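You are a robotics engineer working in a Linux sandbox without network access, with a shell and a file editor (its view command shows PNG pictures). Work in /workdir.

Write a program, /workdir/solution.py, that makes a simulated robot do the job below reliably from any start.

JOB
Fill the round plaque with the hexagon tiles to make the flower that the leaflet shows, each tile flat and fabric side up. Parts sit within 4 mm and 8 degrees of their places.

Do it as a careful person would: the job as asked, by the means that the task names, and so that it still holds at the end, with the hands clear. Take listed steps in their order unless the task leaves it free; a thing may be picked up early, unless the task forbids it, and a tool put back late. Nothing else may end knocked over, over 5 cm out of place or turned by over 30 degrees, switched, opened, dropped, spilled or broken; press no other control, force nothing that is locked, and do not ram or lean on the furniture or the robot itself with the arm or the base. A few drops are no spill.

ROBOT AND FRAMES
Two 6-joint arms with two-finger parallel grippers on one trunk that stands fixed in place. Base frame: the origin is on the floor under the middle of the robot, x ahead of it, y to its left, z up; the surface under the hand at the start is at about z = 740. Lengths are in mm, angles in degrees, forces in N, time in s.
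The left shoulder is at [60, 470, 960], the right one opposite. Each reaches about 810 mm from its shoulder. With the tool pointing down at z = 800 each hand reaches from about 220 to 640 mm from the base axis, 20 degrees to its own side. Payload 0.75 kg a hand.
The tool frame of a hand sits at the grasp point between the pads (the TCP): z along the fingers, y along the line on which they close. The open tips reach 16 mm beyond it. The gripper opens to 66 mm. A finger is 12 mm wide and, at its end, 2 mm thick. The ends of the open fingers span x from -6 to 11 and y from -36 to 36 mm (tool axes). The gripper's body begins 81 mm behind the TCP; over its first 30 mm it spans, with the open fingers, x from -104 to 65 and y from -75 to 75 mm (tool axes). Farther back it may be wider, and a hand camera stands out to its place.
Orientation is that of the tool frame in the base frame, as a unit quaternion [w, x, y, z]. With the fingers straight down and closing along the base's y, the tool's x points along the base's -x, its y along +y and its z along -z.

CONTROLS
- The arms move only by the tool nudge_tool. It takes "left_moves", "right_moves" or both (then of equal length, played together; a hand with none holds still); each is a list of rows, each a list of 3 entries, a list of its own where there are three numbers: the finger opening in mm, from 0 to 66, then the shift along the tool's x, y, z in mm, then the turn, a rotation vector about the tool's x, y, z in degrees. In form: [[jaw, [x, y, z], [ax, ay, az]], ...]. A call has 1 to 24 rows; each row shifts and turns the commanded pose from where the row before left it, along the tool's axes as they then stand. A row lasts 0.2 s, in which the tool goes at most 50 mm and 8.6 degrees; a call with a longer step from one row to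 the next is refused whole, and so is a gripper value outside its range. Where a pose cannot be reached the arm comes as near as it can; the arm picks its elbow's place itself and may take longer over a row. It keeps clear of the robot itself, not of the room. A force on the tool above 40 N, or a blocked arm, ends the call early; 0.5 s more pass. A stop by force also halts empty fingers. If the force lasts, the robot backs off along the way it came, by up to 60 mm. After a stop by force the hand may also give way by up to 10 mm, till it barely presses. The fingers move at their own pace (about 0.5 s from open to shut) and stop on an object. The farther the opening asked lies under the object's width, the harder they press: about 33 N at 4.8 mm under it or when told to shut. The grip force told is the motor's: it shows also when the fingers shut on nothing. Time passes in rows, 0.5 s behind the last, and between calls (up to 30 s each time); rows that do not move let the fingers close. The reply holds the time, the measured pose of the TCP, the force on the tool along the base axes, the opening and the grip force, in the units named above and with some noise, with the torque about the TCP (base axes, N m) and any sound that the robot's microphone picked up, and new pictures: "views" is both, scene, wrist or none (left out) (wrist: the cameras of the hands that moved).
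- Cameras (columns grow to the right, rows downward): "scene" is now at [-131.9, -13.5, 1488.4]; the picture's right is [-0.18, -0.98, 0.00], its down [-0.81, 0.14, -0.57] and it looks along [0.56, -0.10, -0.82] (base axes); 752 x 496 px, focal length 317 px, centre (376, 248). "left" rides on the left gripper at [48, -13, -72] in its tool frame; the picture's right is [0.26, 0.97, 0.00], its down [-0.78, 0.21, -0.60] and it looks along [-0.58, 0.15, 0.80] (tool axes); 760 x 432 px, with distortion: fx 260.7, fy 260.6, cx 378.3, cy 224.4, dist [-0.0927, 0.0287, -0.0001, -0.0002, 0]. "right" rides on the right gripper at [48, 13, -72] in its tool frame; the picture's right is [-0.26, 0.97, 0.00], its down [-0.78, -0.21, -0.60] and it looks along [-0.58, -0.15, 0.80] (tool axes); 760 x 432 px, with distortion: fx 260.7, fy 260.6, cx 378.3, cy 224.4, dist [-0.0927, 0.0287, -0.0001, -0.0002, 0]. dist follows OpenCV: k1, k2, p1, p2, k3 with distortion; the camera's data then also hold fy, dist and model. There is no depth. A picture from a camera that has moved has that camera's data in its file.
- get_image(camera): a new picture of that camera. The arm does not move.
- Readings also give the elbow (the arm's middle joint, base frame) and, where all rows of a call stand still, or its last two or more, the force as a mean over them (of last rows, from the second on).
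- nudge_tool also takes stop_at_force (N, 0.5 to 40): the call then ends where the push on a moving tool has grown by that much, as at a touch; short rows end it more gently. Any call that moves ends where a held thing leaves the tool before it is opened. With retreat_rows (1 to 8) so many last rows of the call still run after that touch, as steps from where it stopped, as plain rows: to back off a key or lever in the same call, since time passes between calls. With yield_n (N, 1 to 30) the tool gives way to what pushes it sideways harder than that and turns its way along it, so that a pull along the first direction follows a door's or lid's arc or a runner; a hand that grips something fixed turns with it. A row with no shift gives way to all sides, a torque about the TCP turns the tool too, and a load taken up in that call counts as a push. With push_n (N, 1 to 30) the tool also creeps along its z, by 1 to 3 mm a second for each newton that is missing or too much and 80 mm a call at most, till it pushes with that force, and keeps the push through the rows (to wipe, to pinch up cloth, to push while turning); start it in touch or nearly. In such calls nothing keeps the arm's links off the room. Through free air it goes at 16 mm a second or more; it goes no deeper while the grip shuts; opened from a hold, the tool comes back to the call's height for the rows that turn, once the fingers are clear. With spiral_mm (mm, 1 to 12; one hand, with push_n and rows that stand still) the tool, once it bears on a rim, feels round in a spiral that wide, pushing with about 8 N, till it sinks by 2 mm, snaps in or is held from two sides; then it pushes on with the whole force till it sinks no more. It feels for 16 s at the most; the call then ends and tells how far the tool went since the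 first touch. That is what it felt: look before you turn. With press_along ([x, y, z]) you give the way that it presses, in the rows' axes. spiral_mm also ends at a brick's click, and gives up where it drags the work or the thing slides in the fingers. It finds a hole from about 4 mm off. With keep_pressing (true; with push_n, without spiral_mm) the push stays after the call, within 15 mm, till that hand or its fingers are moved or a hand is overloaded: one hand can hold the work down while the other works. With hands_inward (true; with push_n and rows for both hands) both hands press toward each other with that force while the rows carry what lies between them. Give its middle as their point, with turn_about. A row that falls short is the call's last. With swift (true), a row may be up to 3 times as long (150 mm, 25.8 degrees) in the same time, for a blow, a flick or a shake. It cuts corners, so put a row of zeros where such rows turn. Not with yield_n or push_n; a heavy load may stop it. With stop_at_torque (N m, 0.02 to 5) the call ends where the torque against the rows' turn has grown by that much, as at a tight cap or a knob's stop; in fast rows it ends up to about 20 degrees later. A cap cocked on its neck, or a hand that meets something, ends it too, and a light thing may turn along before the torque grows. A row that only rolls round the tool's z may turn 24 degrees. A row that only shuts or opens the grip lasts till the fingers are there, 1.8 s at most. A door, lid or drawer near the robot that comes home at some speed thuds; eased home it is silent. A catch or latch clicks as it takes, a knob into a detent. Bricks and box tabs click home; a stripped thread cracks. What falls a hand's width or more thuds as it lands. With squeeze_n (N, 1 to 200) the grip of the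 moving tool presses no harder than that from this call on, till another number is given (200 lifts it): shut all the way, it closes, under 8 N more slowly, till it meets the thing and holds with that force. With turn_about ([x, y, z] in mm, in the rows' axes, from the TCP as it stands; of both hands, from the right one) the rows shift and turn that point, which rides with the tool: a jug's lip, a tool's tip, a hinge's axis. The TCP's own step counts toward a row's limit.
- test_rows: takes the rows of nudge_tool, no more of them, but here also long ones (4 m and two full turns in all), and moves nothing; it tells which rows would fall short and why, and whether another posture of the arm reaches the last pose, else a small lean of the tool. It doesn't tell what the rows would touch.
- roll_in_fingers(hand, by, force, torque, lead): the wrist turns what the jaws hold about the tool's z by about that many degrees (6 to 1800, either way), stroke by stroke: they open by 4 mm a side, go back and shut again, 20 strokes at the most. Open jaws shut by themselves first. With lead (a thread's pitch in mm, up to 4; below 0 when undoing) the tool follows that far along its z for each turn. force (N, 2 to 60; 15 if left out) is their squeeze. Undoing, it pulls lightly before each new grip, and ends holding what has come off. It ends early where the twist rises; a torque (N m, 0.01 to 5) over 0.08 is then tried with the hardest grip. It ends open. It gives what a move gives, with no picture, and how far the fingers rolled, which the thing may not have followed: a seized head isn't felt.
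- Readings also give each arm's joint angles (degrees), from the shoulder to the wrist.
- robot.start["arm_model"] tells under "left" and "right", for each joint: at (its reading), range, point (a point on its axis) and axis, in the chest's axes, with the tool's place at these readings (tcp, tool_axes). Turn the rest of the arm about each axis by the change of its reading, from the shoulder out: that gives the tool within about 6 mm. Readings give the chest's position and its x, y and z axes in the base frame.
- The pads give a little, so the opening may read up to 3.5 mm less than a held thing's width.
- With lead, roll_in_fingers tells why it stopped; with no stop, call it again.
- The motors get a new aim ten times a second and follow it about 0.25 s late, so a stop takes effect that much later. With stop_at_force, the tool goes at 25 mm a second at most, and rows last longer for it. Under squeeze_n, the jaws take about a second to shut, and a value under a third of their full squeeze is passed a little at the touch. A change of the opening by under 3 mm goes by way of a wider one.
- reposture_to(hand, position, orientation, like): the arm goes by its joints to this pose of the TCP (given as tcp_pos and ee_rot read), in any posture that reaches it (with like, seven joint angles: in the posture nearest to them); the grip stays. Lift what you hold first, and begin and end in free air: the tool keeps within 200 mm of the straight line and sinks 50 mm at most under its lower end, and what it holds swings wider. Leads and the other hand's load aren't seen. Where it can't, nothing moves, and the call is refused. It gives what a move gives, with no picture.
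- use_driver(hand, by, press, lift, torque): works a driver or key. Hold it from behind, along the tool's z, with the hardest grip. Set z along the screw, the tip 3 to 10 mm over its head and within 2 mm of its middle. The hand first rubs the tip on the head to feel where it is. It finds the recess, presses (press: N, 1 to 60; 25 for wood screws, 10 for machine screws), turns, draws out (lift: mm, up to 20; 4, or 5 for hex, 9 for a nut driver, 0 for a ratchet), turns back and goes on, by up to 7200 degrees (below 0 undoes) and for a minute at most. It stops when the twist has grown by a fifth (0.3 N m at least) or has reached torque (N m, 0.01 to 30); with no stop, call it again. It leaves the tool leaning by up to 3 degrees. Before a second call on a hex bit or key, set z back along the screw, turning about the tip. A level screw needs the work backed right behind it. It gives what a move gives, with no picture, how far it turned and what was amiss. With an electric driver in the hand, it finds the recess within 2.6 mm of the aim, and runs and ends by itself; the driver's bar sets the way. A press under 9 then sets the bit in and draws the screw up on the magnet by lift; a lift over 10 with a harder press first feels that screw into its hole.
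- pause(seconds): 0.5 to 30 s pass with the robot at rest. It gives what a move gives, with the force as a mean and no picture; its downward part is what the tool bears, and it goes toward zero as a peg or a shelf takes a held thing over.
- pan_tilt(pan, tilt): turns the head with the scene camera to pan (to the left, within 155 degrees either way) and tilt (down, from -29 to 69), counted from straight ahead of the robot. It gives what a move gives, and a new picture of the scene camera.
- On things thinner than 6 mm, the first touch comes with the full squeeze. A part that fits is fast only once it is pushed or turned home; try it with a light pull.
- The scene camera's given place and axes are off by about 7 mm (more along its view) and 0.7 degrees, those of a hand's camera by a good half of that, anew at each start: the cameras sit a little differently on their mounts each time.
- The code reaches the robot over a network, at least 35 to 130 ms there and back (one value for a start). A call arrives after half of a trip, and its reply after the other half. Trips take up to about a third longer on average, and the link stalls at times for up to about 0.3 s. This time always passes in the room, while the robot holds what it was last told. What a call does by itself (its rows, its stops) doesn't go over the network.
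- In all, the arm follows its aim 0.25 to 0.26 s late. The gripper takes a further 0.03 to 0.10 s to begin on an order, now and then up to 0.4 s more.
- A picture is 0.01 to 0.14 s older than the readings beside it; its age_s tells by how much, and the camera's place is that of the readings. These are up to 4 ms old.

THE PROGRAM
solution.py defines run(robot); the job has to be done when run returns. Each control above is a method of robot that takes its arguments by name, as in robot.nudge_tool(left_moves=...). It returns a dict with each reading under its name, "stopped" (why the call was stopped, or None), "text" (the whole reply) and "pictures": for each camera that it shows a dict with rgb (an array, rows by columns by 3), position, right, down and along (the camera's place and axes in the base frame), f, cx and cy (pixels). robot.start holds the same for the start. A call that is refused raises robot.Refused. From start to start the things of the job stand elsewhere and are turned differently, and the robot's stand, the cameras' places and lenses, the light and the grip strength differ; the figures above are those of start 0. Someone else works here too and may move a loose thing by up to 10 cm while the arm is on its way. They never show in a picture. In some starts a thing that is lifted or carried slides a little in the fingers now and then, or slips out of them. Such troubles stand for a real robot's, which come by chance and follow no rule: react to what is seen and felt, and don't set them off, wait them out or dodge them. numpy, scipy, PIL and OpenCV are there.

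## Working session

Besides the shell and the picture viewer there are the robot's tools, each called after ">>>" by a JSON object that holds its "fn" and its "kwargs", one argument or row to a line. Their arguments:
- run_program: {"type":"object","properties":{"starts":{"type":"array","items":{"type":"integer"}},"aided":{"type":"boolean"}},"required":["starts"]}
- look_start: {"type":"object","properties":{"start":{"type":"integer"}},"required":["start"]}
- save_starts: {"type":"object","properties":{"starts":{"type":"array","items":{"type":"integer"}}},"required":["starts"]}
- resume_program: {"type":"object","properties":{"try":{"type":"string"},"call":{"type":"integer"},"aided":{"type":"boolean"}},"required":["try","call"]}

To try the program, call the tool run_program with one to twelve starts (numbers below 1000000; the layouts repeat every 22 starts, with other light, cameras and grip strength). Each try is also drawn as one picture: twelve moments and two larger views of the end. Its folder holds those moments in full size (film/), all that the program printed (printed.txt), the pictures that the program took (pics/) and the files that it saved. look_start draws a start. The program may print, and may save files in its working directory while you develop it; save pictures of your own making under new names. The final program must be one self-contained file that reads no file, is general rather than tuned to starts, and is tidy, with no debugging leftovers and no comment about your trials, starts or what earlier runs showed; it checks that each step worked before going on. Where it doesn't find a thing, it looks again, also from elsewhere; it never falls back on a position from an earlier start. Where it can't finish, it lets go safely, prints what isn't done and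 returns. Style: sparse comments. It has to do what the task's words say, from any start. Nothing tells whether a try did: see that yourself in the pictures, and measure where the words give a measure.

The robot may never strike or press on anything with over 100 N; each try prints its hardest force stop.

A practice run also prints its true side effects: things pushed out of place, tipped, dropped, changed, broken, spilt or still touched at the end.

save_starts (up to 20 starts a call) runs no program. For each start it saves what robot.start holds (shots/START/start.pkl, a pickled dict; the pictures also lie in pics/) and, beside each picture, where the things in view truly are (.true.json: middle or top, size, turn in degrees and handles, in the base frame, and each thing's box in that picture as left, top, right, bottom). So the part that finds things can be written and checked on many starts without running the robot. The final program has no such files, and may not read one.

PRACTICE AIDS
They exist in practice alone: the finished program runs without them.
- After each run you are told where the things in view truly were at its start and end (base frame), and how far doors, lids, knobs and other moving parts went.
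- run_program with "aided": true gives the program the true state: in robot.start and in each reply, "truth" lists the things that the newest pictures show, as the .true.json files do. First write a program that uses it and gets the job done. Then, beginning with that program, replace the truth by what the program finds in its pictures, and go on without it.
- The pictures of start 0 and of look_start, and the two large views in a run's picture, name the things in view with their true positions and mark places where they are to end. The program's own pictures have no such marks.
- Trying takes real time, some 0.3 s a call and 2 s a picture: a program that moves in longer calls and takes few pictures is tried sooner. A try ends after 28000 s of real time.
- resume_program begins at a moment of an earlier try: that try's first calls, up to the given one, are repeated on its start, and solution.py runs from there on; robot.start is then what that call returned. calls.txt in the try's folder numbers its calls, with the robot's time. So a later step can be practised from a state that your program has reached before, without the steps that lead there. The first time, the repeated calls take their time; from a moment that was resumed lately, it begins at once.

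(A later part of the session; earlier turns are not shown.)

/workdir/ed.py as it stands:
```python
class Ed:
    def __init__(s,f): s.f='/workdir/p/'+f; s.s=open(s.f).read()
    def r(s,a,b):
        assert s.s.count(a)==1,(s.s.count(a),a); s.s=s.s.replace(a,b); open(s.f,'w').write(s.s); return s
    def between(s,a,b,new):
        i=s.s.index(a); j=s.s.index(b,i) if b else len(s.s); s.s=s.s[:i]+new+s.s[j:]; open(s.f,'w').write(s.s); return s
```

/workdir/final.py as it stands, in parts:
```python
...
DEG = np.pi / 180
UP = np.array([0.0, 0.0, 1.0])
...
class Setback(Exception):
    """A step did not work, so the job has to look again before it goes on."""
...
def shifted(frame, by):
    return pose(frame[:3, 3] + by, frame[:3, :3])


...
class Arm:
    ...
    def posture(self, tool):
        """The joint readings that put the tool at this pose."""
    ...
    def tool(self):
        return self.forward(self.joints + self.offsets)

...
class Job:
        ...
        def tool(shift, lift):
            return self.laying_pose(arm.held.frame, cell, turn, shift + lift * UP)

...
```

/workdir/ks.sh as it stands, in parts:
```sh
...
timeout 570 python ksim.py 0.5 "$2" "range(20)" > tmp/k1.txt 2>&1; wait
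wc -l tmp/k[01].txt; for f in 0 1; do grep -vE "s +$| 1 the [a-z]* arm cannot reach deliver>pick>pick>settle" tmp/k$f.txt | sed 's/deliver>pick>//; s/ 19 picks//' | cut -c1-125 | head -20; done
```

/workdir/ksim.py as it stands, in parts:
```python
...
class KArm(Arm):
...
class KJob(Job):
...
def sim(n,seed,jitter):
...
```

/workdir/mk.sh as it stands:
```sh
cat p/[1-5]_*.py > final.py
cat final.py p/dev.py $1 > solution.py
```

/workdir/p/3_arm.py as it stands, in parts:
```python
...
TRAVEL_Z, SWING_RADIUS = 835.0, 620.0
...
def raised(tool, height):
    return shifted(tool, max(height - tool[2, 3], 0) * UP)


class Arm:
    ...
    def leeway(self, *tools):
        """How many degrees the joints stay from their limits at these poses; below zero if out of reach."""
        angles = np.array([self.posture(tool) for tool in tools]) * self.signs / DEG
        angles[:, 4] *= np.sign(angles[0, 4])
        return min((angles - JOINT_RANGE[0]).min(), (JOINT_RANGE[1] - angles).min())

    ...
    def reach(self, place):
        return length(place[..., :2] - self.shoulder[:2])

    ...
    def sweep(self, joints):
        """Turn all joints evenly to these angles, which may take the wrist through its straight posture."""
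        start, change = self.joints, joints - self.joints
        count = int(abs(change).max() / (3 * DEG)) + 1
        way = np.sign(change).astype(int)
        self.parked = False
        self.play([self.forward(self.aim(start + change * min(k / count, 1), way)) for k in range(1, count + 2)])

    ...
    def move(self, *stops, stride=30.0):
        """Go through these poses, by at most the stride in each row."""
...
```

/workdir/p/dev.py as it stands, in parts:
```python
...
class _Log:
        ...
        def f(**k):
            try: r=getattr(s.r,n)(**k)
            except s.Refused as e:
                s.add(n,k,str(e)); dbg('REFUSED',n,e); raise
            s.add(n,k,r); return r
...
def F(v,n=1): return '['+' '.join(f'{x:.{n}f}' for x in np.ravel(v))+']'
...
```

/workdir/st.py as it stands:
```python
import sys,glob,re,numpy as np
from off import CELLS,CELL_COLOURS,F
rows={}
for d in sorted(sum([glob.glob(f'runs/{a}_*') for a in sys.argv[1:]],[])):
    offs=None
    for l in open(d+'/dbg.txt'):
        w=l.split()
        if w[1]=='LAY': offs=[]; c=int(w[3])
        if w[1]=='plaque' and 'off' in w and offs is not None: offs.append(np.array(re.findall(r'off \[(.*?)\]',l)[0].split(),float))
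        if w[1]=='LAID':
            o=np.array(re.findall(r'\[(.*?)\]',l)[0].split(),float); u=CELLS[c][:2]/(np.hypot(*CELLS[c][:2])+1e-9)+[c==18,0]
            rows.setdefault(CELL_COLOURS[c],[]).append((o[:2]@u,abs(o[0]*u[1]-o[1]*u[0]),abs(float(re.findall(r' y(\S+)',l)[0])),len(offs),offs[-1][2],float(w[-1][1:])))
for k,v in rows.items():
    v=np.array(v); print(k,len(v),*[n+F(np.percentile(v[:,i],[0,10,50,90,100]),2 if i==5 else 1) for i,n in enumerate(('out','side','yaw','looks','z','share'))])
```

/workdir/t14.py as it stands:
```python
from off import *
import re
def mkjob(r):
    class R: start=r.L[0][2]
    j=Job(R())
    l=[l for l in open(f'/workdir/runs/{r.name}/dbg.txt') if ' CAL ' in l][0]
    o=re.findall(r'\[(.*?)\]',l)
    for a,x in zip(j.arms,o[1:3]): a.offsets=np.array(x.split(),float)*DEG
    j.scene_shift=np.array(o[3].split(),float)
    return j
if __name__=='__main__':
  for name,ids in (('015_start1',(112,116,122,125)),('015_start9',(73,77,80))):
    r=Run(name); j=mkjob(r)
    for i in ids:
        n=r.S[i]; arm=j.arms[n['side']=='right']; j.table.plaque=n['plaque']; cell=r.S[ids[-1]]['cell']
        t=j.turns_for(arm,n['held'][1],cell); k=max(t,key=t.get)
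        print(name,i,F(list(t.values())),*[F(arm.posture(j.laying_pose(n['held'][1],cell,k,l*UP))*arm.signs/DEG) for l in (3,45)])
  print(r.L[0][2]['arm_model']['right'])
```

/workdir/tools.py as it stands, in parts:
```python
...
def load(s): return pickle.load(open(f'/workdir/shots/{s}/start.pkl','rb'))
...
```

>>> {"fn": "run_program", "kwargs": {
  "starts": [132,133,134,135,136,137,138,139,140,141]
}}

```text
start 132: the program ran to its end; ended at 901 s after 608 calls; force stops 0; side effects: none; picture: runs/028_start132/film.png
truly, at the start (base frame, mm): hexagon tile middle [531.0, 323.0, 760.0], turned -34.0 degrees; hexagon tile middle [725.0, -437.0, 760.0], turned -144.0 degrees; hexagon tile middle [699.0, 327.0, 760.0], turned -169.0 degrees; hexagon tile middle [762.0, -327.0, 749.0], turned -55.0 degrees; hexagon tile middle [705.0, -229.0, 760.0], turned 77.0 degrees; hexagon tile middle [480.0, -430.0, 760.0], turned 82.0 degrees; hexagon tile middle [689.0, 220.0, 760.0], turned 25.0 degrees; hexagon tile middle [448.0, 309.0, 760.0], turned -41.0 degrees; hexagon tile middle [604.0, 326.0, 760.0], turned 178.0 degrees; hexagon tile middle [372.0, -240.0, 749.0], turned -149.0 degrees; hexagon tile middle [613.0, -325.0, 760.0], turned -50.0 degrees; hexagon tile middle [351.0, 141.0, 749.0], turned 62.0 degrees; hexagon tile middle [357.0, 49.0, 749.0], turned 137.0 degrees; hexagon tile middle [364.0, 338.0, 749.0], turned 65.0 degrees; hexagon tile middle [357.0, 224.0, 749.0], turned -142.0 degrees; hexagon tile middle [654.0, -497.0, 755.0], turned 2.0 degrees
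truly, at the end (base frame, mm): hexagon tile middle [452.0, -105.0, 776.0], turned 30.0 degrees; hexagon tile middle [608.0, -104.0, 776.0], turned -90.0 degrees; hexagon tile middle [529.0, 30.0, 776.0], turned 151.0 degrees; hexagon tile middle [451.0, -15.0, 776.0], turned -30.0 degrees; hexagon tile middle [530.0, -150.0, 776.0], turned 90.0 degrees; hexagon tile middle [607.0, -14.0, 776.0], turned 150.0 degrees; hexagon tile middle [490.0, 8.0, 776.0], turned -30.0 degrees; hexagon tile middle [451.0, -60.0, 776.0], turned -30.0 degrees; hexagon tile middle [568.0, 8.0, 776.0], turned 150.0 degrees; hexagon tile middle [607.0, -59.0, 776.0], turned -149.0 degrees; hexagon tile middle [569.0, -127.0, 776.0], turned -30.0 degrees; hexagon tile middle [491.0, -128.0, 776.0], turned 90.0 degrees; hexagon tile middle [529.0, -105.0, 776.0], turned 91.0 degrees; hexagon tile middle [570.0, -37.0, 776.0], turned -30.0 degrees; hexagon tile middle [490.0, -36.0, 776.0], turned -150.0 degrees; hexagon tile middle [569.0, -83.0, 776.0], turned -150.0 degrees

start 133: the program ran to its end; ended at 967 s after 607 calls; force stops 0; side effects: none; picture: runs/028_start133/film.png
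truly, at the start (base frame, mm): hexagon tile middle [715.0, 278.0, 760.0], turned 172.0 degrees; hexagon tile middle [660.0, -139.0, 760.0], turned -41.0 degrees; hexagon tile middle [411.0, 248.0, 749.0], turned -128.0 degrees; hexagon tile middle [678.0, -231.0, 760.0], turned 157.0 degrees; hexagon tile middle [490.0, -279.0, 760.0], turned 11.0 degrees; hexagon tile middle [737.0, -352.0, 760.0], turned -164.0 degrees; hexagon tile middle [736.0, 411.0, 760.0], turned 176.0 degrees; hexagon tile middle [654.0, 284.0, 760.0], turned 178.0 degrees; hexagon tile middle [637.0, 370.0, 760.0], turned 87.0 degrees; hexagon tile middle [416.0, -118.0, 749.0], turned -61.0 degrees; hexagon tile middle [627.0, -339.0, 760.0], turned 61.0 degrees; hexagon tile middle [562.0, 335.0, 760.0], turned -59.0 degrees; hexagon tile middle [412.0, 370.0, 749.0], turned 75.0 degrees; hexagon tile middle [499.0, 494.0, 756.0], turned 35.0 degrees; hexagon tile middle [607.0, 497.0, 755.0], turned 154.0 degrees; hexagon tile middle [510.0, -357.0, 760.0], turned 65.0 degrees
truly, at the end (base frame, mm): hexagon tile middle [633.0, 30.0, 776.0], turned 150.0 degrees; hexagon tile middle [555.0, 165.0, 776.0], turned 30.0 degrees; hexagon tile middle [633.0, 120.0, 776.0], turned -90.0 degrees; hexagon tile middle [477.0, 30.0, 776.0], turned 150.0 degrees; hexagon tile middle [555.0, -15.0, 776.0], turned 90.0 degrees; hexagon tile middle [477.0, 120.0, 776.0], turned -30.0 degrees; hexagon tile middle [594.0, 7.0, 776.0], turned 149.0 degrees; hexagon tile middle [516.0, 142.0, 776.0], turned 90.0 degrees; hexagon tile middle [595.0, 142.0, 776.0], turned 90.0 degrees; hexagon tile middle [477.0, 75.0, 776.0], turned -90.0 degrees; hexagon tile middle [516.0, 7.0, 776.0], turned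 150.0 degrees; hexagon tile middle [633.0, 75.0, 776.0], turned -30.0 degrees; hexagon tile middle [554.0, 29.0, 776.0], turned 90.0 degrees; hexagon tile middle [515.0, 97.0, 776.0], turned -91.0 degrees; hexagon tile middle [596.0, 97.0, 776.0], turned 30.0 degrees; hexagon tile middle [516.0, 53.0, 776.0], turned 149.0 degrees

start 134: the program ran to its end; ended at 1025 s after 634 calls; force stops 0; side effects: none; picture: runs/028_start134/film.png
truly, at the start (base frame, mm): hexagon tile middle [574.0, 294.0, 760.0], turned -180.0 degrees; hexagon tile middle [632.0, -140.0, 760.0], turned -71.0 degrees; hexagon tile middle [362.0, 207.0, 749.0], turned 36.0 degrees; hexagon tile middle [745.0, -237.0, 757.0], turned -113.0 degrees; hexagon tile middle [539.0, -331.0, 760.0], turned 32.0 degrees; hexagon tile middle [609.0, -227.0, 760.0], turned -64.0 degrees; hexagon tile middle [492.0, 316.0, 760.0], turned 105.0 degrees; hexagon tile middle [635.0, 463.0, 760.0], turned -51.0 degrees; hexagon tile middle [736.0, 413.0, 760.0], turned 163.0 degrees; hexagon tile middle [360.0, -85.0, 749.0], turned 130.0 degrees; hexagon tile middle [693.0, -356.0, 760.0], turned -20.0 degrees; hexagon tile middle [692.0, 231.0, 760.0], turned -46.0 degrees; hexagon tile middle [532.0, 410.0, 760.0], turned -74.0 degrees; hexagon tile middle [420.0, 423.0, 760.0], turned 88.0 degrees; hexagon tile middle [360.0, 346.0, 749.0], turned 85.0 degrees; hexagon tile middle [445.0, -145.0, 760.0], turned -64.0 degrees
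truly, at the end (base frame, mm): hexagon tile middle [449.0, 107.0, 776.0], turned -150.0 degrees; hexagon tile middle [605.0, 108.0, 776.0], turned -30.0 degrees; hexagon tile middle [449.0, 18.0, 776.0], turned 90.0 degrees; hexagon tile middle [605.0, 18.0, 776.0], turned -30.0 degrees; hexagon tile middle [527.0, -27.0, 776.0], turned 150.0 degrees; hexagon tile middle [526.0, 153.0, 776.0], turned -30.0 degrees; hexagon tile middle [605.0, 63.0, 776.0], turned 90.0 degrees; hexagon tile middle [488.0, -5.0, 776.0], turned -90.0 degrees; hexagon tile middle [488.0, 130.0, 776.0], turned 90.0 degrees; hexagon tile middle [566.0, -5.0, 776.0], turned 90.0 degrees; hexagon tile middle [449.0, 62.0, 776.0], turned 91.0 degrees; hexagon tile middle [566.0, 130.0, 776.0], turned -90.0 degrees; hexagon tile middle [566.0, 84.0, 776.0], turned -91.0 degrees; hexagon tile middle [487.0, 85.0, 776.0], turned 90.0 degrees; hexagon tile middle [527.0, 16.0, 776.0], turned 90.0 degrees; hexagon tile middle [489.0, 40.0, 776.0], turned -90.0 degrees

start 135: the program ran to its end; ended at 1017 s after 659 calls; force stops 0; side effects: none; picture: runs/028_start135/film.png
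truly, at the start (base frame, mm): hexagon tile middle [453.0, 215.0, 760.0], turned -119.0 degrees; hexagon tile middle [610.0, -239.0, 760.0], turned -41.0 degrees; hexagon tile middle [367.0, 223.0, 749.0], turned -8.0 degrees; hexagon tile middle [741.0, -380.0, 759.0], turned 46.0 degrees; hexagon tile middle [371.0, -374.0, 749.0], turned -144.0 degrees; hexagon tile middle [509.0, -446.0, 760.0], turned 77.0 degrees; hexagon tile middle [608.0, 176.0, 760.0], turned 25.0 degrees; hexagon tile middle [758.0, 302.0, 755.0], turned -91.0 degrees; hexagon tile middle [677.0, 384.0, 759.0], turned -71.0 degrees; hexagon tile middle [430.0, -303.0, 760.0], turned -89.0 degrees; hexagon tile middle [455.0, -232.0, 760.0], turned -140.0 degrees; hexagon tile middle [608.0, 319.0, 760.0], turned -175.0 degrees; hexagon tile middle [410.0, 390.0, 757.0], turned -73.0 degrees; hexagon tile middle [409.0, 314.0, 760.0], turned -163.0 degrees; hexagon tile middle [551.0, 393.0, 756.0], turned 158.0 degrees; hexagon tile middle [634.0, -434.0, 760.0], turned -54.0 degrees
truly, at the end (base frame, mm): hexagon tile middle [528.0, 30.0, 776.0], turned -90.0 degrees; hexagon tile middle [451.0, -106.0, 776.0], turned -30.0 degrees; hexagon tile middle [451.0, -16.0, 776.0], turned 30.0 degrees; hexagon tile middle [607.0, -105.0, 776.0], turned 90.0 degrees; hexagon tile middle [529.0, -150.0, 776.0], turned -150.0 degrees; hexagon tile middle [607.0, -15.0, 776.0], turned -90.0 degrees; hexagon tile middle [451.0, -60.0, 776.0], turned 30.0 degrees; hexagon tile middle [568.0, -128.0, 776.0], turned 150.0 degrees; hexagon tile middle [567.0, 7.0, 776.0], turned 150.0 degrees; hexagon tile middle [607.0, -60.0, 776.0], turned -90.0 degrees; hexagon tile middle [490.0, -128.0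, 776.0], turned -90.0 degrees; hexagon tile middle [490.0, 7.0, 776.0], turned 150.0 degrees; hexagon tile middle [489.0, -37.0, 776.0], turned -150.0 degrees; hexagon tile middle [568.0, -38.0, 776.0], turned -151.0 degrees; hexagon tile middle [529.0, -107.0, 776.0], turned -30.0 degrees; hexagon tile middle [489.0, -84.0, 776.0], turned 29.0 degrees

start 136: the program ran to its end; ended at 948 s after 612 calls; force stops 0; side effects: none; picture: runs/028_start136/film.png
truly, at the start (base frame, mm): hexagon tile middle [685.0, 275.0, 760.0], turned 111.0 degrees; hexagon tile middle [572.0, -439.0, 760.0], turned 121.0 degrees; hexagon tile middle [534.0, 131.0, 760.0], turned -22.0 degrees; hexagon tile middle [475.0, -280.0, 760.0], turned -1.0 degrees; hexagon tile middle [410.0, -265.0, 760.0], turned 14.0 degrees; hexagon tile middle [655.0, -497.0, 755.0], turned -8.0 degrees; hexagon tile middle [455.0, 205.0, 760.0], turned -150.0 degrees; hexagon tile middle [472.0, 398.0, 755.0], turned -160.0 degrees; hexagon tile middle [605.0, 367.0, 760.0], turned 12.0 degrees; hexagon tile middle [368.0, -346.0, 749.0], turned -50.0 degrees; hexagon tile middle [445.0, -391.0, 760.0], turned 166.0 degrees; hexagon tile middle [372.0, 82.0, 749.0], turned -78.0 degrees; hexagon tile middle [532.0, 310.0, 760.0], turned -74.0 degrees; hexagon tile middle [368.0, 176.0, 749.0], turned 168.0 degrees; hexagon tile middle [386.0, 364.0, 755.0], turned 13.0 degrees; hexagon tile middle [646.0, -421.0, 760.0], turned 16.0 degrees
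truly, at the end (base frame, mm): hexagon tile middle [527.0, 29.0, 776.0], turned 90.0 degrees; hexagon tile middle [449.0, -16.0, 776.0], turned -150.0 degrees; hexagon tile middle [449.0, -107.0, 776.0], turned -30.0 degrees; hexagon tile middle [605.0, -16.0, 776.0], turned -30.0 degrees; hexagon tile middle [527.0, -151.0, 776.0], turned -30.0 degrees; hexagon tile middle [605.0, -106.0, 776.0], turned 90.0 degrees; hexagon tile middle [566.0, 6.0, 776.0], turned -150.0 degrees; hexagon tile middle [488.0, 6.0, 776.0], turned 90.0 degrees; hexagon tile middle [449.0, -62.0, 776.0], turned -30.0 degrees; hexagon tile middle [605.0, -61.0, 776.0], turned -30.0 degrees; hexagon tile middle [488.0, -129.0, 776.0], turned -30.0 degrees; hexagon tile middle [566.0, -129.0, 776.0], turned -91.0 degrees; hexagon tile middle [567.0, -39.0, 776.0], turned -90.0 degrees; hexagon tile middle [527.0, -105.0, 776.0], turned 150.0 degrees; hexagon tile middle [487.0, -38.0, 776.0], turned -90.0 degrees; hexagon tile middle [489.0, -84.0, 776.0], turned 90.0 degrees
Looking again: a pink tile does not sit flat in its place.

start 137: the program ran to its end; ended at 875 s after 547 calls; force stops 0; side effects: none; picture: runs/028_start137/film.png
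truly, at the start (base frame, mm): hexagon tile middle [356.0, 206.0, 749.0], turned -52.0 degrees; hexagon tile middle [701.0, -426.0, 760.0], turned 34.0 degrees; hexagon tile middle [735.0, 232.0, 760.0], turned -144.0 degrees; hexagon tile middle [524.0, -226.0, 760.0], turned 104.0 degrees; hexagon tile middle [355.0, -320.0, 749.0], turned 161.0 degrees; hexagon tile middle [465.0, -475.0, 760.0], turned 13.0 degrees; hexagon tile middle [361.0, -20.0, 749.0], turned -46.0 degrees; hexagon tile middle [652.0, 139.0, 760.0], turned -29.0 degrees; hexagon tile middle [642.0, 322.0, 760.0], turned 21.0 degrees; hexagon tile middle [361.0, -246.0, 749.0], turned -173.0 degrees; hexagon tile middle [746.0, -345.0, 757.0], turned 50.0 degrees; hexagon tile middle [499.0, 411.0, 749.0], turned 67.0 degrees; hexagon tile middle [371.0, 72.0, 749.0], turned 170.0 degrees; hexagon tile middle [452.0, 187.0, 760.0], turned 24.0 degrees; hexagon tile middle [355.0, -93.0, 749.0], turned -91.0 degrees; hexagon tile middle [544.0, -414.0, 760.0], turned -69.0 degrees
truly, at the end (base frame, mm): hexagon tile middle [450.0, -16.0, 776.0], turned -30.0 degrees; hexagon tile middle [528.0, -151.0, 776.0], turned 150.0 degrees; hexagon tile middle [450.0, -106.0, 776.0], turned 150.0 degrees; hexagon tile middle [606.0, -15.0, 776.0], turned 90.0 degrees; hexagon tile middle [528.0, 29.0, 776.0], turned 150.0 degrees; hexagon tile middle [606.0, -106.0, 776.0], turned 90.0 degrees; hexagon tile middle [567.0, -128.0, 776.0], turned -150.0 degrees; hexagon tile middle [489.0, 7.0, 776.0], turned -30.0 degrees; hexagon tile middle [566.0, 7.0, 776.0], turned 30.0 degrees; hexagon tile middle [489.0, -129.0, 776.0], turned -150.0 degrees; hexagon tile middle [606.0, -61.0, 776.0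], turned 90.0 degrees; hexagon tile middle [450.0, -61.0, 776.0], turned -30.0 degrees; hexagon tile middle [488.0, -38.0, 776.0], turned -150.0 degrees; hexagon tile middle [567.0, -37.0, 776.0], turned 30.0 degrees; hexagon tile middle [527.0, -107.0, 776.0], turned -30.0 degrees; hexagon tile middle [567.0, -84.0, 776.0], turned 30.0 degrees

start 138: the program ran to its end; ended at 938 s after 608 calls; force stops 0; side effects: none; picture: runs/028_start138/film.png
truly, at the start (base frame, mm): hexagon tile middle [472.0, 453.0, 754.0], turned 170.0 degrees; hexagon tile middle [610.0, -189.0, 760.0], turned -41.0 degrees; hexagon tile middle [364.0, 309.0, 749.0], turned 86.0 degrees; hexagon tile middle [733.0, -306.0, 760.0], turned -164.0 degrees; hexagon tile middle [392.0, -262.0, 756.0], turned -106.0 degrees; hexagon tile middle [616.0, -342.0, 760.0], turned 16.0 degrees; hexagon tile middle [349.0, 227.0, 749.0], turned 11.0 degrees; hexagon tile middle [564.0, 269.0, 760.0], turned -109.0 degrees; hexagon tile middle [702.0, 365.0, 760.0], turned -89.0 degrees; hexagon tile middle [351.0, -146.0, 749.0], turned -55.0 degrees; hexagon tile middle [689.0, -217.0, 760.0], turned 59.0 degrees; hexagon tile middle [537.0, 353.0, 760.0], turned 80.0 degrees; hexagon tile middle [358.0, 153.0, 749.0], turned 68.0 degrees; hexagon tile middle [703.0, 294.0, 760.0], turned -9.0 degrees; hexagon tile middle [361.0, 381.0, 749.0], turned 46.0 degrees; hexagon tile middle [434.0, -359.0, 760.0], turned -155.0 degrees
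truly, at the end (base frame, mm): hexagon tile middle [604.0, 32.0, 776.0], turned -30.0 degrees; hexagon tile middle [524.0, -102.0, 776.0], turned -31.0 degrees; hexagon tile middle [448.0, 34.0, 776.0], turned 89.0 degrees; hexagon tile middle [447.0, -56.0, 776.0], turned -150.0 degrees; hexagon tile middle [603.0, -58.0, 776.0], turned -151.0 degrees; hexagon tile middle [526.0, 78.0, 776.0], turned 89.0 degrees; hexagon tile middle [487.0, 56.0, 776.0], turned -31.0 degrees; hexagon tile middle [447.0, -11.0, 776.0], turned -91.0 degrees; hexagon tile middle [486.0, -79.0, 776.0], turned -91.0 degrees; hexagon tile middle [564.0, -80.0, 776.0], turned -91.0 degrees; hexagon tile middle [603.0, -13.0, 776.0], turned 89.0 degrees; hexagon tile middle [565.0, 55.0, 776.0], turned 89.0 degrees; hexagon tile middle [486.0, 12.0, 776.0], turned 89.0 degrees; hexagon tile middle [566.0, 10.0, 776.0], turned -31.0 degrees; hexagon tile middle [525.0, -58.0, 776.0], turned 29.0 degrees; hexagon tile middle [565.0, -36.0, 776.0], turned -91.0 degrees
Looking again: the green tile is not where it was.

start 139: the program ran to its end; ended at 937 s after 596 calls; force stops 0; side effects: none; picture: runs/028_start139/film.png
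truly, at the start (base frame, mm): hexagon tile middle [595.0, 446.0, 755.0], turned -38.0 degrees; hexagon tile middle [680.0, -194.0, 760.0], turned 74.0 degrees; hexagon tile middle [362.0, 332.0, 749.0], turned -81.0 degrees; hexagon tile middle [676.0, -409.0, 760.0], turned -8.0 degrees; hexagon tile middle [387.0, -287.0, 755.0], turned -132.0 degrees; hexagon tile middle [478.0, -407.0, 760.0], turned -94.0 degrees; hexagon tile middle [392.0, 197.0, 756.0], turned 28.0 degrees; hexagon tile middle [685.0, 236.0, 760.0], turned -103.0 degrees; hexagon tile middle [613.0, 322.0, 760.0], turned 128.0 degrees; hexagon tile middle [451.0, -192.0, 760.0], turned -86.0 degrees; hexagon tile middle [551.0, -419.0, 760.0], turned -11.0 degrees; hexagon tile middle [705.0, 376.0, 760.0], turned -29.0 degrees; hexagon tile middle [520.0, 434.0, 759.0], turned 8.0 degrees; hexagon tile middle [450.0, 311.0, 760.0], turned 101.0 degrees; hexagon tile middle [526.0, 278.0, 760.0], turned 172.0 degrees; hexagon tile middle [375.0, -214.0, 749.0], turned 82.0 degrees
truly, at the end (base frame, mm): hexagon tile middle [446.0, -59.0, 776.0], turned -150.0 degrees; hexagon tile middle [446.0, 31.0, 776.0], turned 90.0 degrees; hexagon tile middle [602.0, 31.0, 776.0], turned -90.0 degrees; hexagon tile middle [523.0, 76.0, 776.0], turned 90.0 degrees; hexagon tile middle [524.0, -104.0, 776.0], turned -150.0 degrees; hexagon tile middle [601.0, -59.0, 776.0], turned -30.0 degrees; hexagon tile middle [485.0, -82.0, 776.0], turned 90.0 degrees; hexagon tile middle [445.0, -14.0, 776.0], turned -150.0 degrees; hexagon tile middle [563.0, 53.0, 776.0], turned 150.0 degrees; hexagon tile middle [563.0, -81.0, 776.0], turned -91.0 degrees; hexagon tile middle [602.0, -14.0, 776.0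], turned 90.0 degrees; hexagon tile middle [485.0, 54.0, 776.0], turned -90.0 degrees; hexagon tile middle [484.0, 9.0, 776.0], turned -90.0 degrees; hexagon tile middle [525.0, -59.0, 776.0], turned 89.0 degrees; hexagon tile middle [562.0, 9.0, 776.0], turned -151.0 degrees; hexagon tile middle [486.0, -38.0, 776.0], turned 30.0 degrees
Looking again: the green tile is not where it was.

start 140: the program ran to its end; ended at 974 s after 616 calls; force stops 0; side effects: none; picture: runs/028_start140/film.png
truly, at the start (base frame, mm): hexagon tile middle [525.0, 392.0, 756.0], turned -166.0 degrees; hexagon tile middle [610.0, -239.0, 760.0], turned -41.0 degrees; hexagon tile middle [548.0, 294.0, 760.0], turned 173.0 degrees; hexagon tile middle [641.0, -350.0, 760.0], turned -44.0 degrees; hexagon tile middle [517.0, -441.0, 760.0], turned 35.0 degrees; hexagon tile middle [386.0, -221.0, 755.0], turned 13.0 degrees; hexagon tile middle [591.0, 135.0, 760.0], turned -151.0 degrees; hexagon tile middle [701.0, 174.0, 760.0], turned -155.0 degrees; hexagon tile middle [446.0, 408.0, 749.0], turned -68.0 degrees; hexagon tile middle [364.0, -40.0, 749.0], turned 17.0 degrees; hexagon tile middle [711.0, -212.0, 760.0], turned 175.0 degrees; hexagon tile middle [369.0, -138.0, 749.0], turned 115.0 degrees; hexagon tile middle [396.0, 315.0, 756.0], turned 43.0 degrees; hexagon tile middle [393.0, 140.0, 756.0], turned 14.0 degrees; hexagon tile middle [475.0, 289.0, 760.0], turned -106.0 degrees; hexagon tile middle [687.0, -441.0, 760.0], turned 90.0 degrees
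truly, at the end (base frame, mm): hexagon tile middle [527.0, 27.0, 776.0], turned 90.0 degrees; hexagon tile middle [448.0, -108.0, 776.0], turned -30.0 degrees; hexagon tile middle [449.0, -18.0, 776.0], turned -150.0 degrees; hexagon tile middle [605.0, -19.0, 776.0], turned 30.0 degrees; hexagon tile middle [604.0, -108.0, 776.0], turned 150.0 degrees; hexagon tile middle [526.0, -153.0, 776.0], turned -30.0 degrees; hexagon tile middle [488.0, 5.0, 776.0], turned -150.0 degrees; hexagon tile middle [449.0, -62.0, 776.0], turned 150.0 degrees; hexagon tile middle [565.0, 4.0, 776.0], turned -150.0 degrees; hexagon tile middle [488.0, -130.0, 776.0], turned -30.0 degrees; hexagon tile middle [565.0, -131.0, 776.0], turned -150.0 degrees; hexagon tile middle [605.0, -64.0, 776.0], turned 90.0 degrees; hexagon tile middle [487.0, -40.0, 776.0], turned 90.0 degrees; hexagon tile middle [526.0, -107.0, 776.0], turned 30.0 degrees; hexagon tile middle [567.0, -41.0, 776.0], turned -90.0 degrees; hexagon tile middle [526.0, -17.0, 776.0], turned -150.0 degrees
Looking again: the green tile is not where it was.

start 141: the program ran to its end; ended at 1009 s after 655 calls; force stops 0; side effects: none; picture: runs/028_start141/film.png
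truly, at the start (base frame, mm): hexagon tile middle [706.0, 192.0, 760.0], turned -15.0 degrees; hexagon tile middle [752.0, -426.0, 756.0], turned -37.0 degrees; hexagon tile middle [583.0, 171.0, 760.0], turned 58.0 degrees; hexagon tile middle [453.0, -452.0, 760.0], turned 73.0 degrees; hexagon tile middle [450.0, -375.0, 760.0], turned -74.0 degrees; hexagon tile middle [525.0, -421.0, 760.0], turned 163.0 degrees; hexagon tile middle [731.0, 279.0, 760.0], turned 6.0 degrees; hexagon tile middle [360.0, 181.0, 749.0], turned -159.0 degrees; hexagon tile middle [468.0, 349.0, 755.0], turned -92.0 degrees; hexagon tile middle [451.0, -292.0, 760.0], turned -86.0 degrees; hexagon tile middle [359.0, -163.0, 749.0], turned 68.0 degrees; hexagon tile middle [392.0, 93.0, 755.0], turned -71.0 degrees; hexagon tile middle [633.0, 306.0, 760.0], turned 3.0 degrees; hexagon tile middle [390.0, 266.0, 755.0], turned -85.0 degrees; hexagon tile middle [512.0, 90.0, 760.0], turned -102.0 degrees; hexagon tile middle [661.0, -458.0, 760.0], turned -164.0 degrees
truly, at the end (base frame, mm): hexagon tile middle [542.0, -10.0, 776.0], turned -30.0 degrees; hexagon tile middle [542.0, -190.0, 776.0], turned -30.0 degrees; hexagon tile middle [464.0, -55.0, 776.0], turned 90.0 degrees; hexagon tile middle [464.0, -146.0, 776.0], turned 150.0 degrees; hexagon tile middle [620.0, -55.0, 776.0], turned 30.0 degrees; hexagon tile middle [620.0, -145.0, 776.0], turned -90.0 degrees; hexagon tile middle [580.0, -168.0, 776.0], turned -90.0 degrees; hexagon tile middle [503.0, -33.0, 776.0], turned -150.0 degrees; hexagon tile middle [580.0, -33.0, 776.0], turned 150.0 degrees; hexagon tile middle [620.0, -101.0, 776.0], turned -90.0 degrees; hexagon tile middle [503.0, -168.0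, 776.0], turned 90.0 degrees; hexagon tile middle [464.0, -101.0, 776.0], turned -90.0 degrees; hexagon tile middle [542.0, -145.0, 776.0], turned -90.0 degrees; hexagon tile middle [501.0, -78.0, 776.0], turned -30.0 degrees; hexagon tile middle [581.0, -77.0, 776.0], turned -150.0 degrees; hexagon tile middle [503.0, -123.0, 776.0], turned -91.0 degrees
Looking again: stopped in row 5 (right hand): the held thing left the tool.
Looking again: a pink tile does not sit flat in its place.
```

```bash
cd /workdir && ls runs/028_start132 runs/028_start132/film; ls runs/028_start132/pics | tail -4; python st.py 028; df -h . | tail -1
```

```text
runs/028_start132:
calls.txt
dbg.txt
film
film.png
log.pkl
pics
printed.txt
snap.pkl
solution.py

runs/028_start132/film:
00_0s.png
01_31s.png
02_65s.png
03_103s.png
04_152s.png
05_214s.png
06_298s.png
07_411s.png
08_567s.png
09_666s.png
10_782s.png
11_901s.png
653_right.json
653_right.png
658_left.json
658_left.png
green 60 out[-3.4 -0.3 0.0 0.2 0.4] side[0.0 0.0 0.2 0.7 2.2] yaw[0.0 0.0 0.2 0.6 0.9] looks[3.0 3.0 3.0 3.0 5.0] z[-1.4 1.5 3.0 4.0 5.3] share[0.68 0.78 0.83 0.88 0.93]
blue 60 out[-2.5 -0.7 -0.1 0.3 0.5] side[0.0 0.1 0.3 0.8 1.2] yaw[0.0 0.0 0.3 0.8 1.8] looks[3.0 3.0 3.0 3.0 5.0] z[-0.4 0.8 2.6 5.3 11.5] share[0.68 0.81 0.87 0.90 0.96]
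red 30 out[-6.2 -2.7 -0.3 0.7 1.3] side[0.0 0.1 0.3 1.4 2.9] yaw[0.0 0.1 0.6 1.5 3.1] looks[3.0 3.0 3.0 3.0 3.0] z[1.8 6.4 8.9 11.2 12.5] share[0.56 0.64 0.72 0.82 0.89]
pink 28 out[-2.9 -1.4 0.2 1.2 1.2] side[0.0 0.1 0.3 0.8 1.4] yaw[0.0 0.1 0.4 1.6 3.0] looks[3.0 3.0 3.0 3.0 5.0] z[3.9 6.0 9.6 11.3 13.4] share[0.60 0.64 0.72 0.80 0.85]
yellow 10 out[-2.1 -2.0 0.1 0.7 0.9] side[0.2 0.3 0.8 1.6 1.6] yaw[0.0 0.1 0.3 0.6 0.7] looks[3.0 3.0 3.0 3.0 3.0] z[0.4 6.1 7.9 9.3 10.1] share[0.64 0.80 0.87 0.94 0.94]
/dev/vda        252G  7.5G   74G  10% /
```

View /workdir/runs/028_start141/film.png

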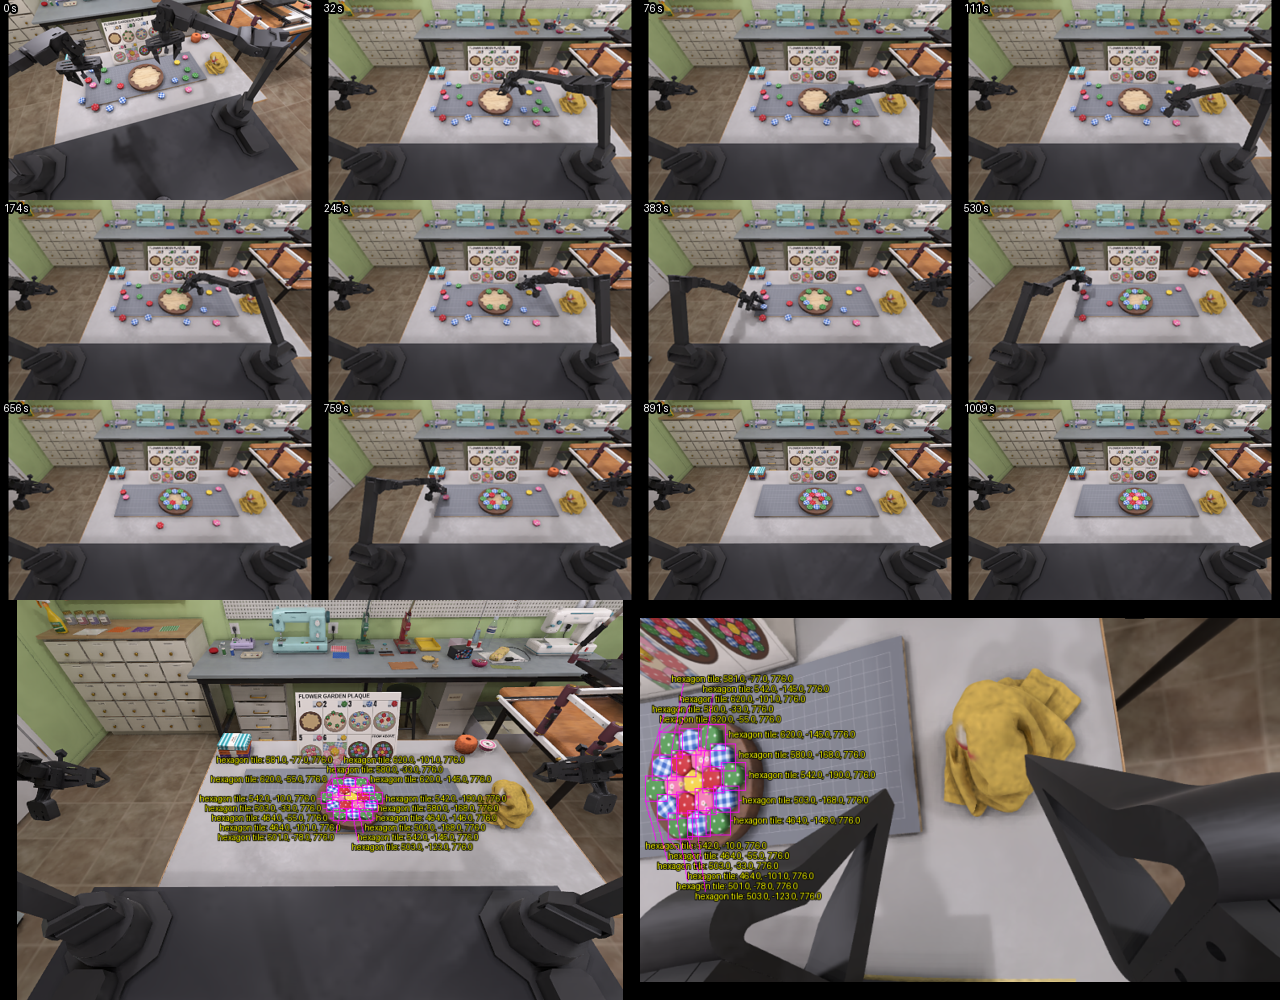

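```bash
cd /workdir && cat > t28.py <<'E'
import sys
from ksim import *
import ksim
old=Setback.__init__
def ini(s,*a):
    old(s,*a)
    st=[f.name for f in traceback.extract_stack()][3:-1]
    j=J[0]
    print('SB',a[0],'>'.join(st),*[(x.side[0],F(x.joints*x.signs/DEG,1),F(x.tool[:3,3],0),bool(x.held)) for x in j.arms if not x.parked],file=sys.stderr)
Setback.__init__=ini
J=[None]
oi=KJob.__init__
def ji(s,r): oi(s,r); J[0]=s
KJob.__init__=ji
om=KArm.move
def mv(s,*st,**k):
    try: om(s,*st,**k)
    except Setback:
        print('   goals',*[F(t[:3,3],0)+F(s.posture(t)*s.signs/DEG,1) for t in st],F(s.offsets/DEG),file=sys.stderr); raise
KArm.move=mv
print(sim(int(sys.argv[2]),int(sys.argv[1]),float(sys.argv[3]))[0])
E
python t28.py 12 19 0.5 2>&1 | cut -c1-330 | head -12
```

```text
SB the right arm cannot reach persist>lay_next>lay_next>deliver>pick>pick>mv>move>solve ('r', '[1.7 55.0 66.0 170.7 -22.4 7.9]', '[722 -469 774]', True)
   goals [722 -469 825][1.7 49.5 66.2 172.3 -27.7 6.2] [-0.7 -0.1 0.0 0.9 1.8 3.6]
SB the right arm cannot reach persist>let_go>set_down>travel>bend_inward>mv>move>solve ('r', '[1.7 55.0 66.0 170.7 -22.4 7.9]', '[722 -469 774]', True)
   goals [722 -469 835][1.7 48.5 66.0 172.6 -28.8 5.9] [-0.7 -0.1 0.0 0.9 1.8 3.6]
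SB the right arm cannot reach persist>let_go>set_down>travel>bend_inward>mv>move>solve ('r', '[1.7 55.0 66.0 170.7 -22.4 7.9]', '[722 -469 774]', True)
   goals [722 -469 835][1.7 48.5 66.0 172.6 -28.8 5.9] [-0.7 -0.1 0.0 0.9 1.8 3.6]
SB the right arm cannot reach persist>let_go>set_down>travel>bend_inward>mv>move>solve ('r', '[1.7 55.0 66.0 170.7 -22.4 7.9]', '[722 -469 774]', True)
   goals [722 -469 835][1.7 48.5 66.0 172.6 -28.8 5.9] [-0.7 -0.1 0.0 0.9 1.8 3.6]
SB the right arm cannot reach persist>let_go>set_down>travel>bend_inward>mv>move>solve ('r', '[1.7 55.0 66.0 170.7 -22.4 7.9]', '[722 -469 774]', True)
   goals [722 -469 835][1.7 48.5 66.0 172.6 -28.8 5.9] [-0.7 -0.1 0.0 0.9 1.8 3.6]
SB the right arm cannot reach persist>let_go>set_down>travel>bend_inward>mv>move>solve ('r', '[1.7 55.0 66.0 170.7 -22.4 7.9]', '[722 -469 774]', True)
   goals [722 -469 835][1.7 48.5 66.0 172.6 -28.8 5.9] [-0.7 -0.1 0.0 0.9 1.8 3.6]
```

```bash
cd /workdir && nproc && python - <<'E'
import pickle
s=pickle.load(open('shots/0/start.pkl','rb'))
print([j['range'] for j in s['arm_model']['right']['joints']] if 'joints' in s['arm_model']['right'] else s['arm_model']['right'].keys())
E
cat off.py | head -8; export OMP_NUM_THREADS=1 OPENBLAS_NUM_THREADS=1
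(timeout 1700 python ksim.py 0.5 "range(20,32)" "range(20)" > tmp/k0.txt 2>&1 &
timeout 1700 python ksim.py 0.15 "range(40,52)" "range(20)" > tmp/k1.txt 2>&1; wait); wc -l tmp/k[01].txt
```

```text
2
dict_keys(['at', 'range', 'point', 'axis', 'slides', 'tcp', 'tool_axes'])
from tools import *
import glob as _g; exec(''.join(open(f).read() for f in sorted(_g.glob('/workdir/p/[1-5]_*.py'))))
np.set_printoptions(precision=2,suppress=True,linewidth=200)
def F(v,n=1): return '['+' '.join(f'{x:.{n}f}' for x in np.ravel(v))+']'
def P(T): return F(T[:3,3])+f' y{wrap(yaw_of(T),60*DEG)/DEG:.1f} t{tilt_of(T)/DEG:.1f}'
class Run:
    def __init__(s,name):
        s.name=name; s.L=rl2(name); s.S=pickle.load(open(f'/workdir/runs/{name}/snap.pkl','rb'))
Still running in the background as job /tmp/bash_jobs.1000/131c70bc9b70 (pid 7669).
```

```bash
cd /workdir && wc -l tmp/k[01].txt; grep -h FAIL tmp/k[01].txt | sed 's/deliver>pick>//g; s/ 19 picks//' | cut -c1-190; echo; grep -h "cannot reach\|fell" tmp/k[01].txt | grep -v FAIL| sed 's/deliver>pick>//g; s/ 19 picks//' | cut -c1-130; python - <<'E'
import pickle
s=pickle.load(open('shots/0/start.pkl','rb'))
print(s['arm_model']['right']['range'])
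E
```

```text
  236 tmp/k0.txt
  235 tmp/k1.txt
  471 total
20 6 FAIL 21 pull 20 4s   10 the blue tile is out of reach pick>choose r[765 -222] r748 c6 the blue tile is out of reach pick>choose r[766 -219] r750 c6
21 8 FAIL 22 pull 24 6s   10 the blue tile is out of reach pick>choose l[758 212] r744 c9 the blue tile is out of reach pick>choose l[750 209] r738 c9
21 18 FAIL 17 pull 12 5s   10 the green tile is out of reach pick>choose r[785 -331] r738 c1 the green tile is out of reach pick>choose r[785 -330] r739 c1
24 6 FAIL 7 pull 24 28s   1 the right arm cannot reach pick>move>solve r[731 -307] r691 c2
25 4 FAIL 29 pull 22 7s   10 the pink tile is out of reach pick>choose r[806 -386] r751 c17 the pink tile is out of reach pick>choose r[801 -393] r745 c17
27 7 FAIL 21 pull 22 5s   10 the blue tile is out of reach pick>choose l[749 185] r745 c7 the blue tile is out of reach pick>choose l[752 180] r750 c7
28 18 FAIL 21 pull 14 5s   10 the blue tile is out of reach pick>choose l[769 229] r749 c7 the blue tile is out of reach pick>choose l[777 231] r755 c7
29 12 FAIL 15 pull 18 2s   10 the green tile is out of reach pick>choose r[801 -381] r747 c3 the green tile is out of reach pick>choose r[796 -384] r741 c3
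30 6 FAIL 11 pull 22 24s   1 the right arm cannot reach pick>move>solve r[689 -217] r678 c6
30 9 FAIL 23 pull 0 20s   1 the right arm cannot reach pick>move>solve r[661 -457] r602 c16
31 3 FAIL 15 pull 16 2s   10 the green tile is out of reach pick>choose r[809 -398] r752 c5 the green tile is out of reach pick>choose r[806 -397] r749 c5
42 18 FAIL 24 pull 18 7s   10 the blue tile is out of reach pick>choose l[773 253] r746 c8 the blue tile is out of reach pick>choose l[774 257] r745 c8
43 1 FAIL 22 pull 68 10s   
43 15 FAIL 12 pull 14 13s   1 the left arm cannot reach pick>move>solve l[619 170] r635 c7
45 5 FAIL 15 pull 20 4s   10 the green tile is out of reach pick>choose l[756 192] r750 c0 the green tile is out of reach pick>choose l[771 195] r762 c0

21 16 ok 22 pull 0 6s   1 the right arm cannot reach pick>settle>step>solve r[387 -393] r336 c3
23 2 ok 24 pull 22 8s   1 the right arm cannot reach pick>settle>step>solve r[447 -336] r410 c18
45 14 ok 23 pull 20 6s   1 the left arm cannot reach pick>settle>step>solve l[609 123] r649 c15
46 4 ok 24 pull 14 13s   1 the left arm cannot reach pick>hover>travel>move>solve l[386 363] r344 c13
47 17 ok 24 pull 14 10s   2 the left arm cannot reach pick>settle>step>solve l[521 448] r461 c8 the left arm cannot reach pick>set
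[[-175.0, 175.0], [-104.0, 70.0], [0.0, 0.0], [2.0, 178.0], [-175.0, 175.0], [-105.0, 126.0], [-175.0, 175.0]]
```

```bash
cd /workdir && export OMP_NUM_THREADS=1 OPENBLAS_NUM_THREADS=1; for a in "24 6 0.5" "30 6 0.5" "30 9 0.5" "43 1 0.15" "43 15 0.15"; do echo "== $a"; python t28.py $a 2>&1 | cut -c1-260 | head -4; done
```

```text
== 24 6 0.5
SB the right arm cannot reach persist>lay_next>lay_next>deliver>pick>pick>mv>move>solve ('r', '[13.5 54.8 69.7 11.6 7.8 170.4]', '[711 -312 773]', True)
   goals [711 -312 825][13.5 48.7 70.6 8.9 13.1 173.2] [-0.3 0.2 0.1 -4.0 1.5 -0.5]
SB the right arm cannot reach persist>let_go>set_down>travel>mv>move>solve ('r', '[13.5 54.8 69.7 11.6 7.8 170.4]', '[711 -312 773]', True)
   goals [711 -312 825][13.5 48.7 70.6 8.9 13.1 173.2] [663 -324 835][13.5 39.3 87.3 13.9 5.9 168.1] [532 -330 835][9.5 23.4 115.7 87.8 16.7 75.7] [532 -330 825][9.5 24.9 115.8 92.7 16.6 70.6] [532 -330 825][9.5 24.9 115.8 92.8 16.6 70.4] [-0.3 0.2 0.1 -4.0 1.
== 30 6 0.5
SB the right arm cannot reach persist>lay_next>lay_next>deliver>pick>pick>mv>move>solve ('r', '[22.6 53.6 71.1 -2.1 15.3 172.2]', '[671 -225 773]', True)
   goals [671 -225 825][22.6 47.7 71.5 -3.9 20.7 174.0] [-1.2 -0.1 -0.2 8.4 -1.8 -1.1]
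SB the right arm cannot reach persist>let_go>set_down>travel>mv>move>solve ('r', '[22.6 53.6 71.1 -2.1 15.3 172.2]', '[671 -225 773]', True)
   goals [671 -225 825][22.6 47.7 71.5 -3.9 20.7 174.0] [636 -240 835][22.5 40.0 84.6 -2.1 15.4 172.1] [520 -342 835][9.2 21.8 119.5 80.2 20.1 71.1] [520 -342 825][9.2 23.3 119.6 85.2 20.1 65.8] [520 -342 822][9.2 23.8 119.6 86.6 20.2 64.3] [-1.2 -0.1 -0.2 8.4
== 30 9 0.5
SB the right arm cannot reach persist>lay_next>lay_next>deliver>pick>pick>mv>move>solve ('r', '[-0.1 43.8 86.6 9.1 15.6 170.6]', '[652 -459 774]', True)
   goals [652 -459 825][-0.1 37.7 86.6 7.0 21.7 172.9] [0.6 0.2 0.5 -2.0 -1.9 -0.3]
SB the right arm cannot reach persist>let_go>set_down>travel>mv>move>solve ('r', '[-0.1 43.8 86.6 9.1 15.6 170.6]', '[652 -459 774]', True)
   goals [652 -459 825][-0.1 37.7 86.6 7.0 21.7 172.9] [652 -459 835][-0.1 36.6 86.3 6.7 23.0 173.2] [522 -355 835][3.2 23.7 110.9 58.6 32.2 87.8] [522 -355 825][3.2 25.1 111.1 61.0 31.3 85.2] [522 -355 824][3.2 25.3 111.1 61.3 31.2 84.8] [0.6 0.2 0.5 -2.0 -1.
== 43 1 0.15
SB the plaque does not go back persist>put_back ('l', '[31.8 47.7 60.0 32.9 49.3 119.5]', '[559 74 863]', False)
SB the plaque does not go back persist>put_back ('l', '[31.8 47.7 59.9 32.9 49.3 119.5]', '[560 74 863]', False)
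SB the plaque does not go back persist>put_back ('l', '[33.6 44.8 65.5 28.3 41.6 131.5]', '[558 74 863]', False)
SB the plaque does not go back persist>put_back ('l', '[33.6 44.8 65.5 28.3 41.6 131.5]', '[558 74 863]', False)
== 43 15 0.15
SB the left arm cannot reach persist>lay_next>lay_next>deliver>pick>pick>mv>move>solve ('l', '[27.7 48.5 80.5 7.6 9.0 170.3]', '[612 174 774]', True)
   goals [612 174 825][27.7 42.5 80.7 5.1 14.7 172.8] [-0.0 -0.1 -0.1 0.1 2.4 0.6]
SB the left arm cannot reach persist>let_go>set_down>travel>mv>move>solve ('l', '[27.7 48.5 80.5 7.6 9.0 170.3]', '[612 174 774]', True)
   goals [612 174 825][27.7 42.5 80.7 5.1 14.7 172.8] [607 177 835][27.7 40.4 82.5 5.1 14.9 172.9] [498 332 835][5.6 22.1 117.5 70.5 27.9 73.1] [498 332 825][5.6 23.6 117.6 73.2 27.4 69.9] [498 332 823][5.6 24.0 117.6 73.8 27.2 69.2] [-0.0 -0.1 -0.1 0.1 2.4 0.
```

```bash
cd /workdir && python - <<'E'
from ed import Ed
Ed('3_arm.py').r('''    def drawn_in(self, tool):
''','''    def rise(self, height, stride=30.0):
        """Go straight up, or by the shoulder alone if that would take a joint beyond its limit."""
        tool, goal = self.tool, raised(self.tool, height)
        if self.leeway(tool, goal) > -0.7:
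            self.move(goal, stride=stride)
        else:
            self.sweep(self.joints - [0, (goal[2, 3] - tool[2, 3]) / self.reach(tool[:3, 3]), 0, 0, 0, 0])

    def drawn_in(self, tool):
''').r('''        """Bring the wrist back to its usual posture."""
''','''        """Bring the wrist back to its usual posture."""
        high = raised(self.tool, TRAVEL_Z)
''').r('''        elif self.joints[4] < 0:
            self.move(raised(self.tool, TRAVEL_Z))
''','''        elif self.joints[4] < 0 or self.leeway(self.tool, high, self.drawn_in(high)) < -0.7:
            self.rise(TRAVEL_Z)
''')
Ed('5_job.py').r('''arm.move(raised(shifted(arm.tool, 25 * UP), TRAVEL_Z - 10), stride=15)''','''arm.rise(max(arm.tool[2, 3] + 25, TRAVEL_Z - 10), stride=15)''').r('''arm.move(raised(arm.tool, min(arm.tool[2, 3] + 35, TRAVEL_Z)), stride=12)''','''arm.rise(min(arm.tool[2, 3] + 35, TRAVEL_Z), stride=12)''')
E
sh mk.sh; export OMP_NUM_THREADS=1 OPENBLAS_NUM_THREADS=1; for a in "12 19 0.5" "24 6 0.5" "30 6 0.5" "30 9 0.5" "43 15 0.15" "46 4 0.15" "47 17 0.15"; do echo "== $a"; python t28.py $a 2>&1 | cut -c1-260 | head -4; done
```

```text
== 12 19 0.5
True
== 24 6 0.5
True
== 30 6 0.5
True
== 30 9 0.5
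True
== 43 15 0.15
True
== 46 4 0.15
SB the left arm cannot reach persist>lay_next>lay_next>deliver>pick>pick>hover>travel>mv>move>solve ('l', '[51.8 46.1 72.3 18.0 14.7 167.1]', '[445 -53 828]', False)
   goals [445 -53 828][51.8 46.1 72.3 18.0 14.7 167.1] [428 -29 835][51.7 40.2 82.3 20.8 10.7 164.1] [376 369 838][9.4 1.4 146.9 102.3 6.4 68.5] [376 369 838][9.4 1.4 146.9 102.3 6.4 68.5] [376 369 838][9.4 1.4 146.9 102.3 6.4 68.5] [-0.5 0.1 0.3 6.1 6.7 4.2]
True
== 47 17 0.15
SB the left arm cannot reach persist>lay_next>lay_next>deliver>pick>pick>settle>step>solve ('l', '[8.8 28.3 124.2 45.1 -11.5 167.9]', '[511 447 771]', False)
SB the left arm cannot reach persist>lay_next>lay_next>deliver>pick>pick>settle>step>solve ('l', '[25.3 55.8 67.9 169.0 -8.5 7.1]', '[677 195 775]', False)
True
```

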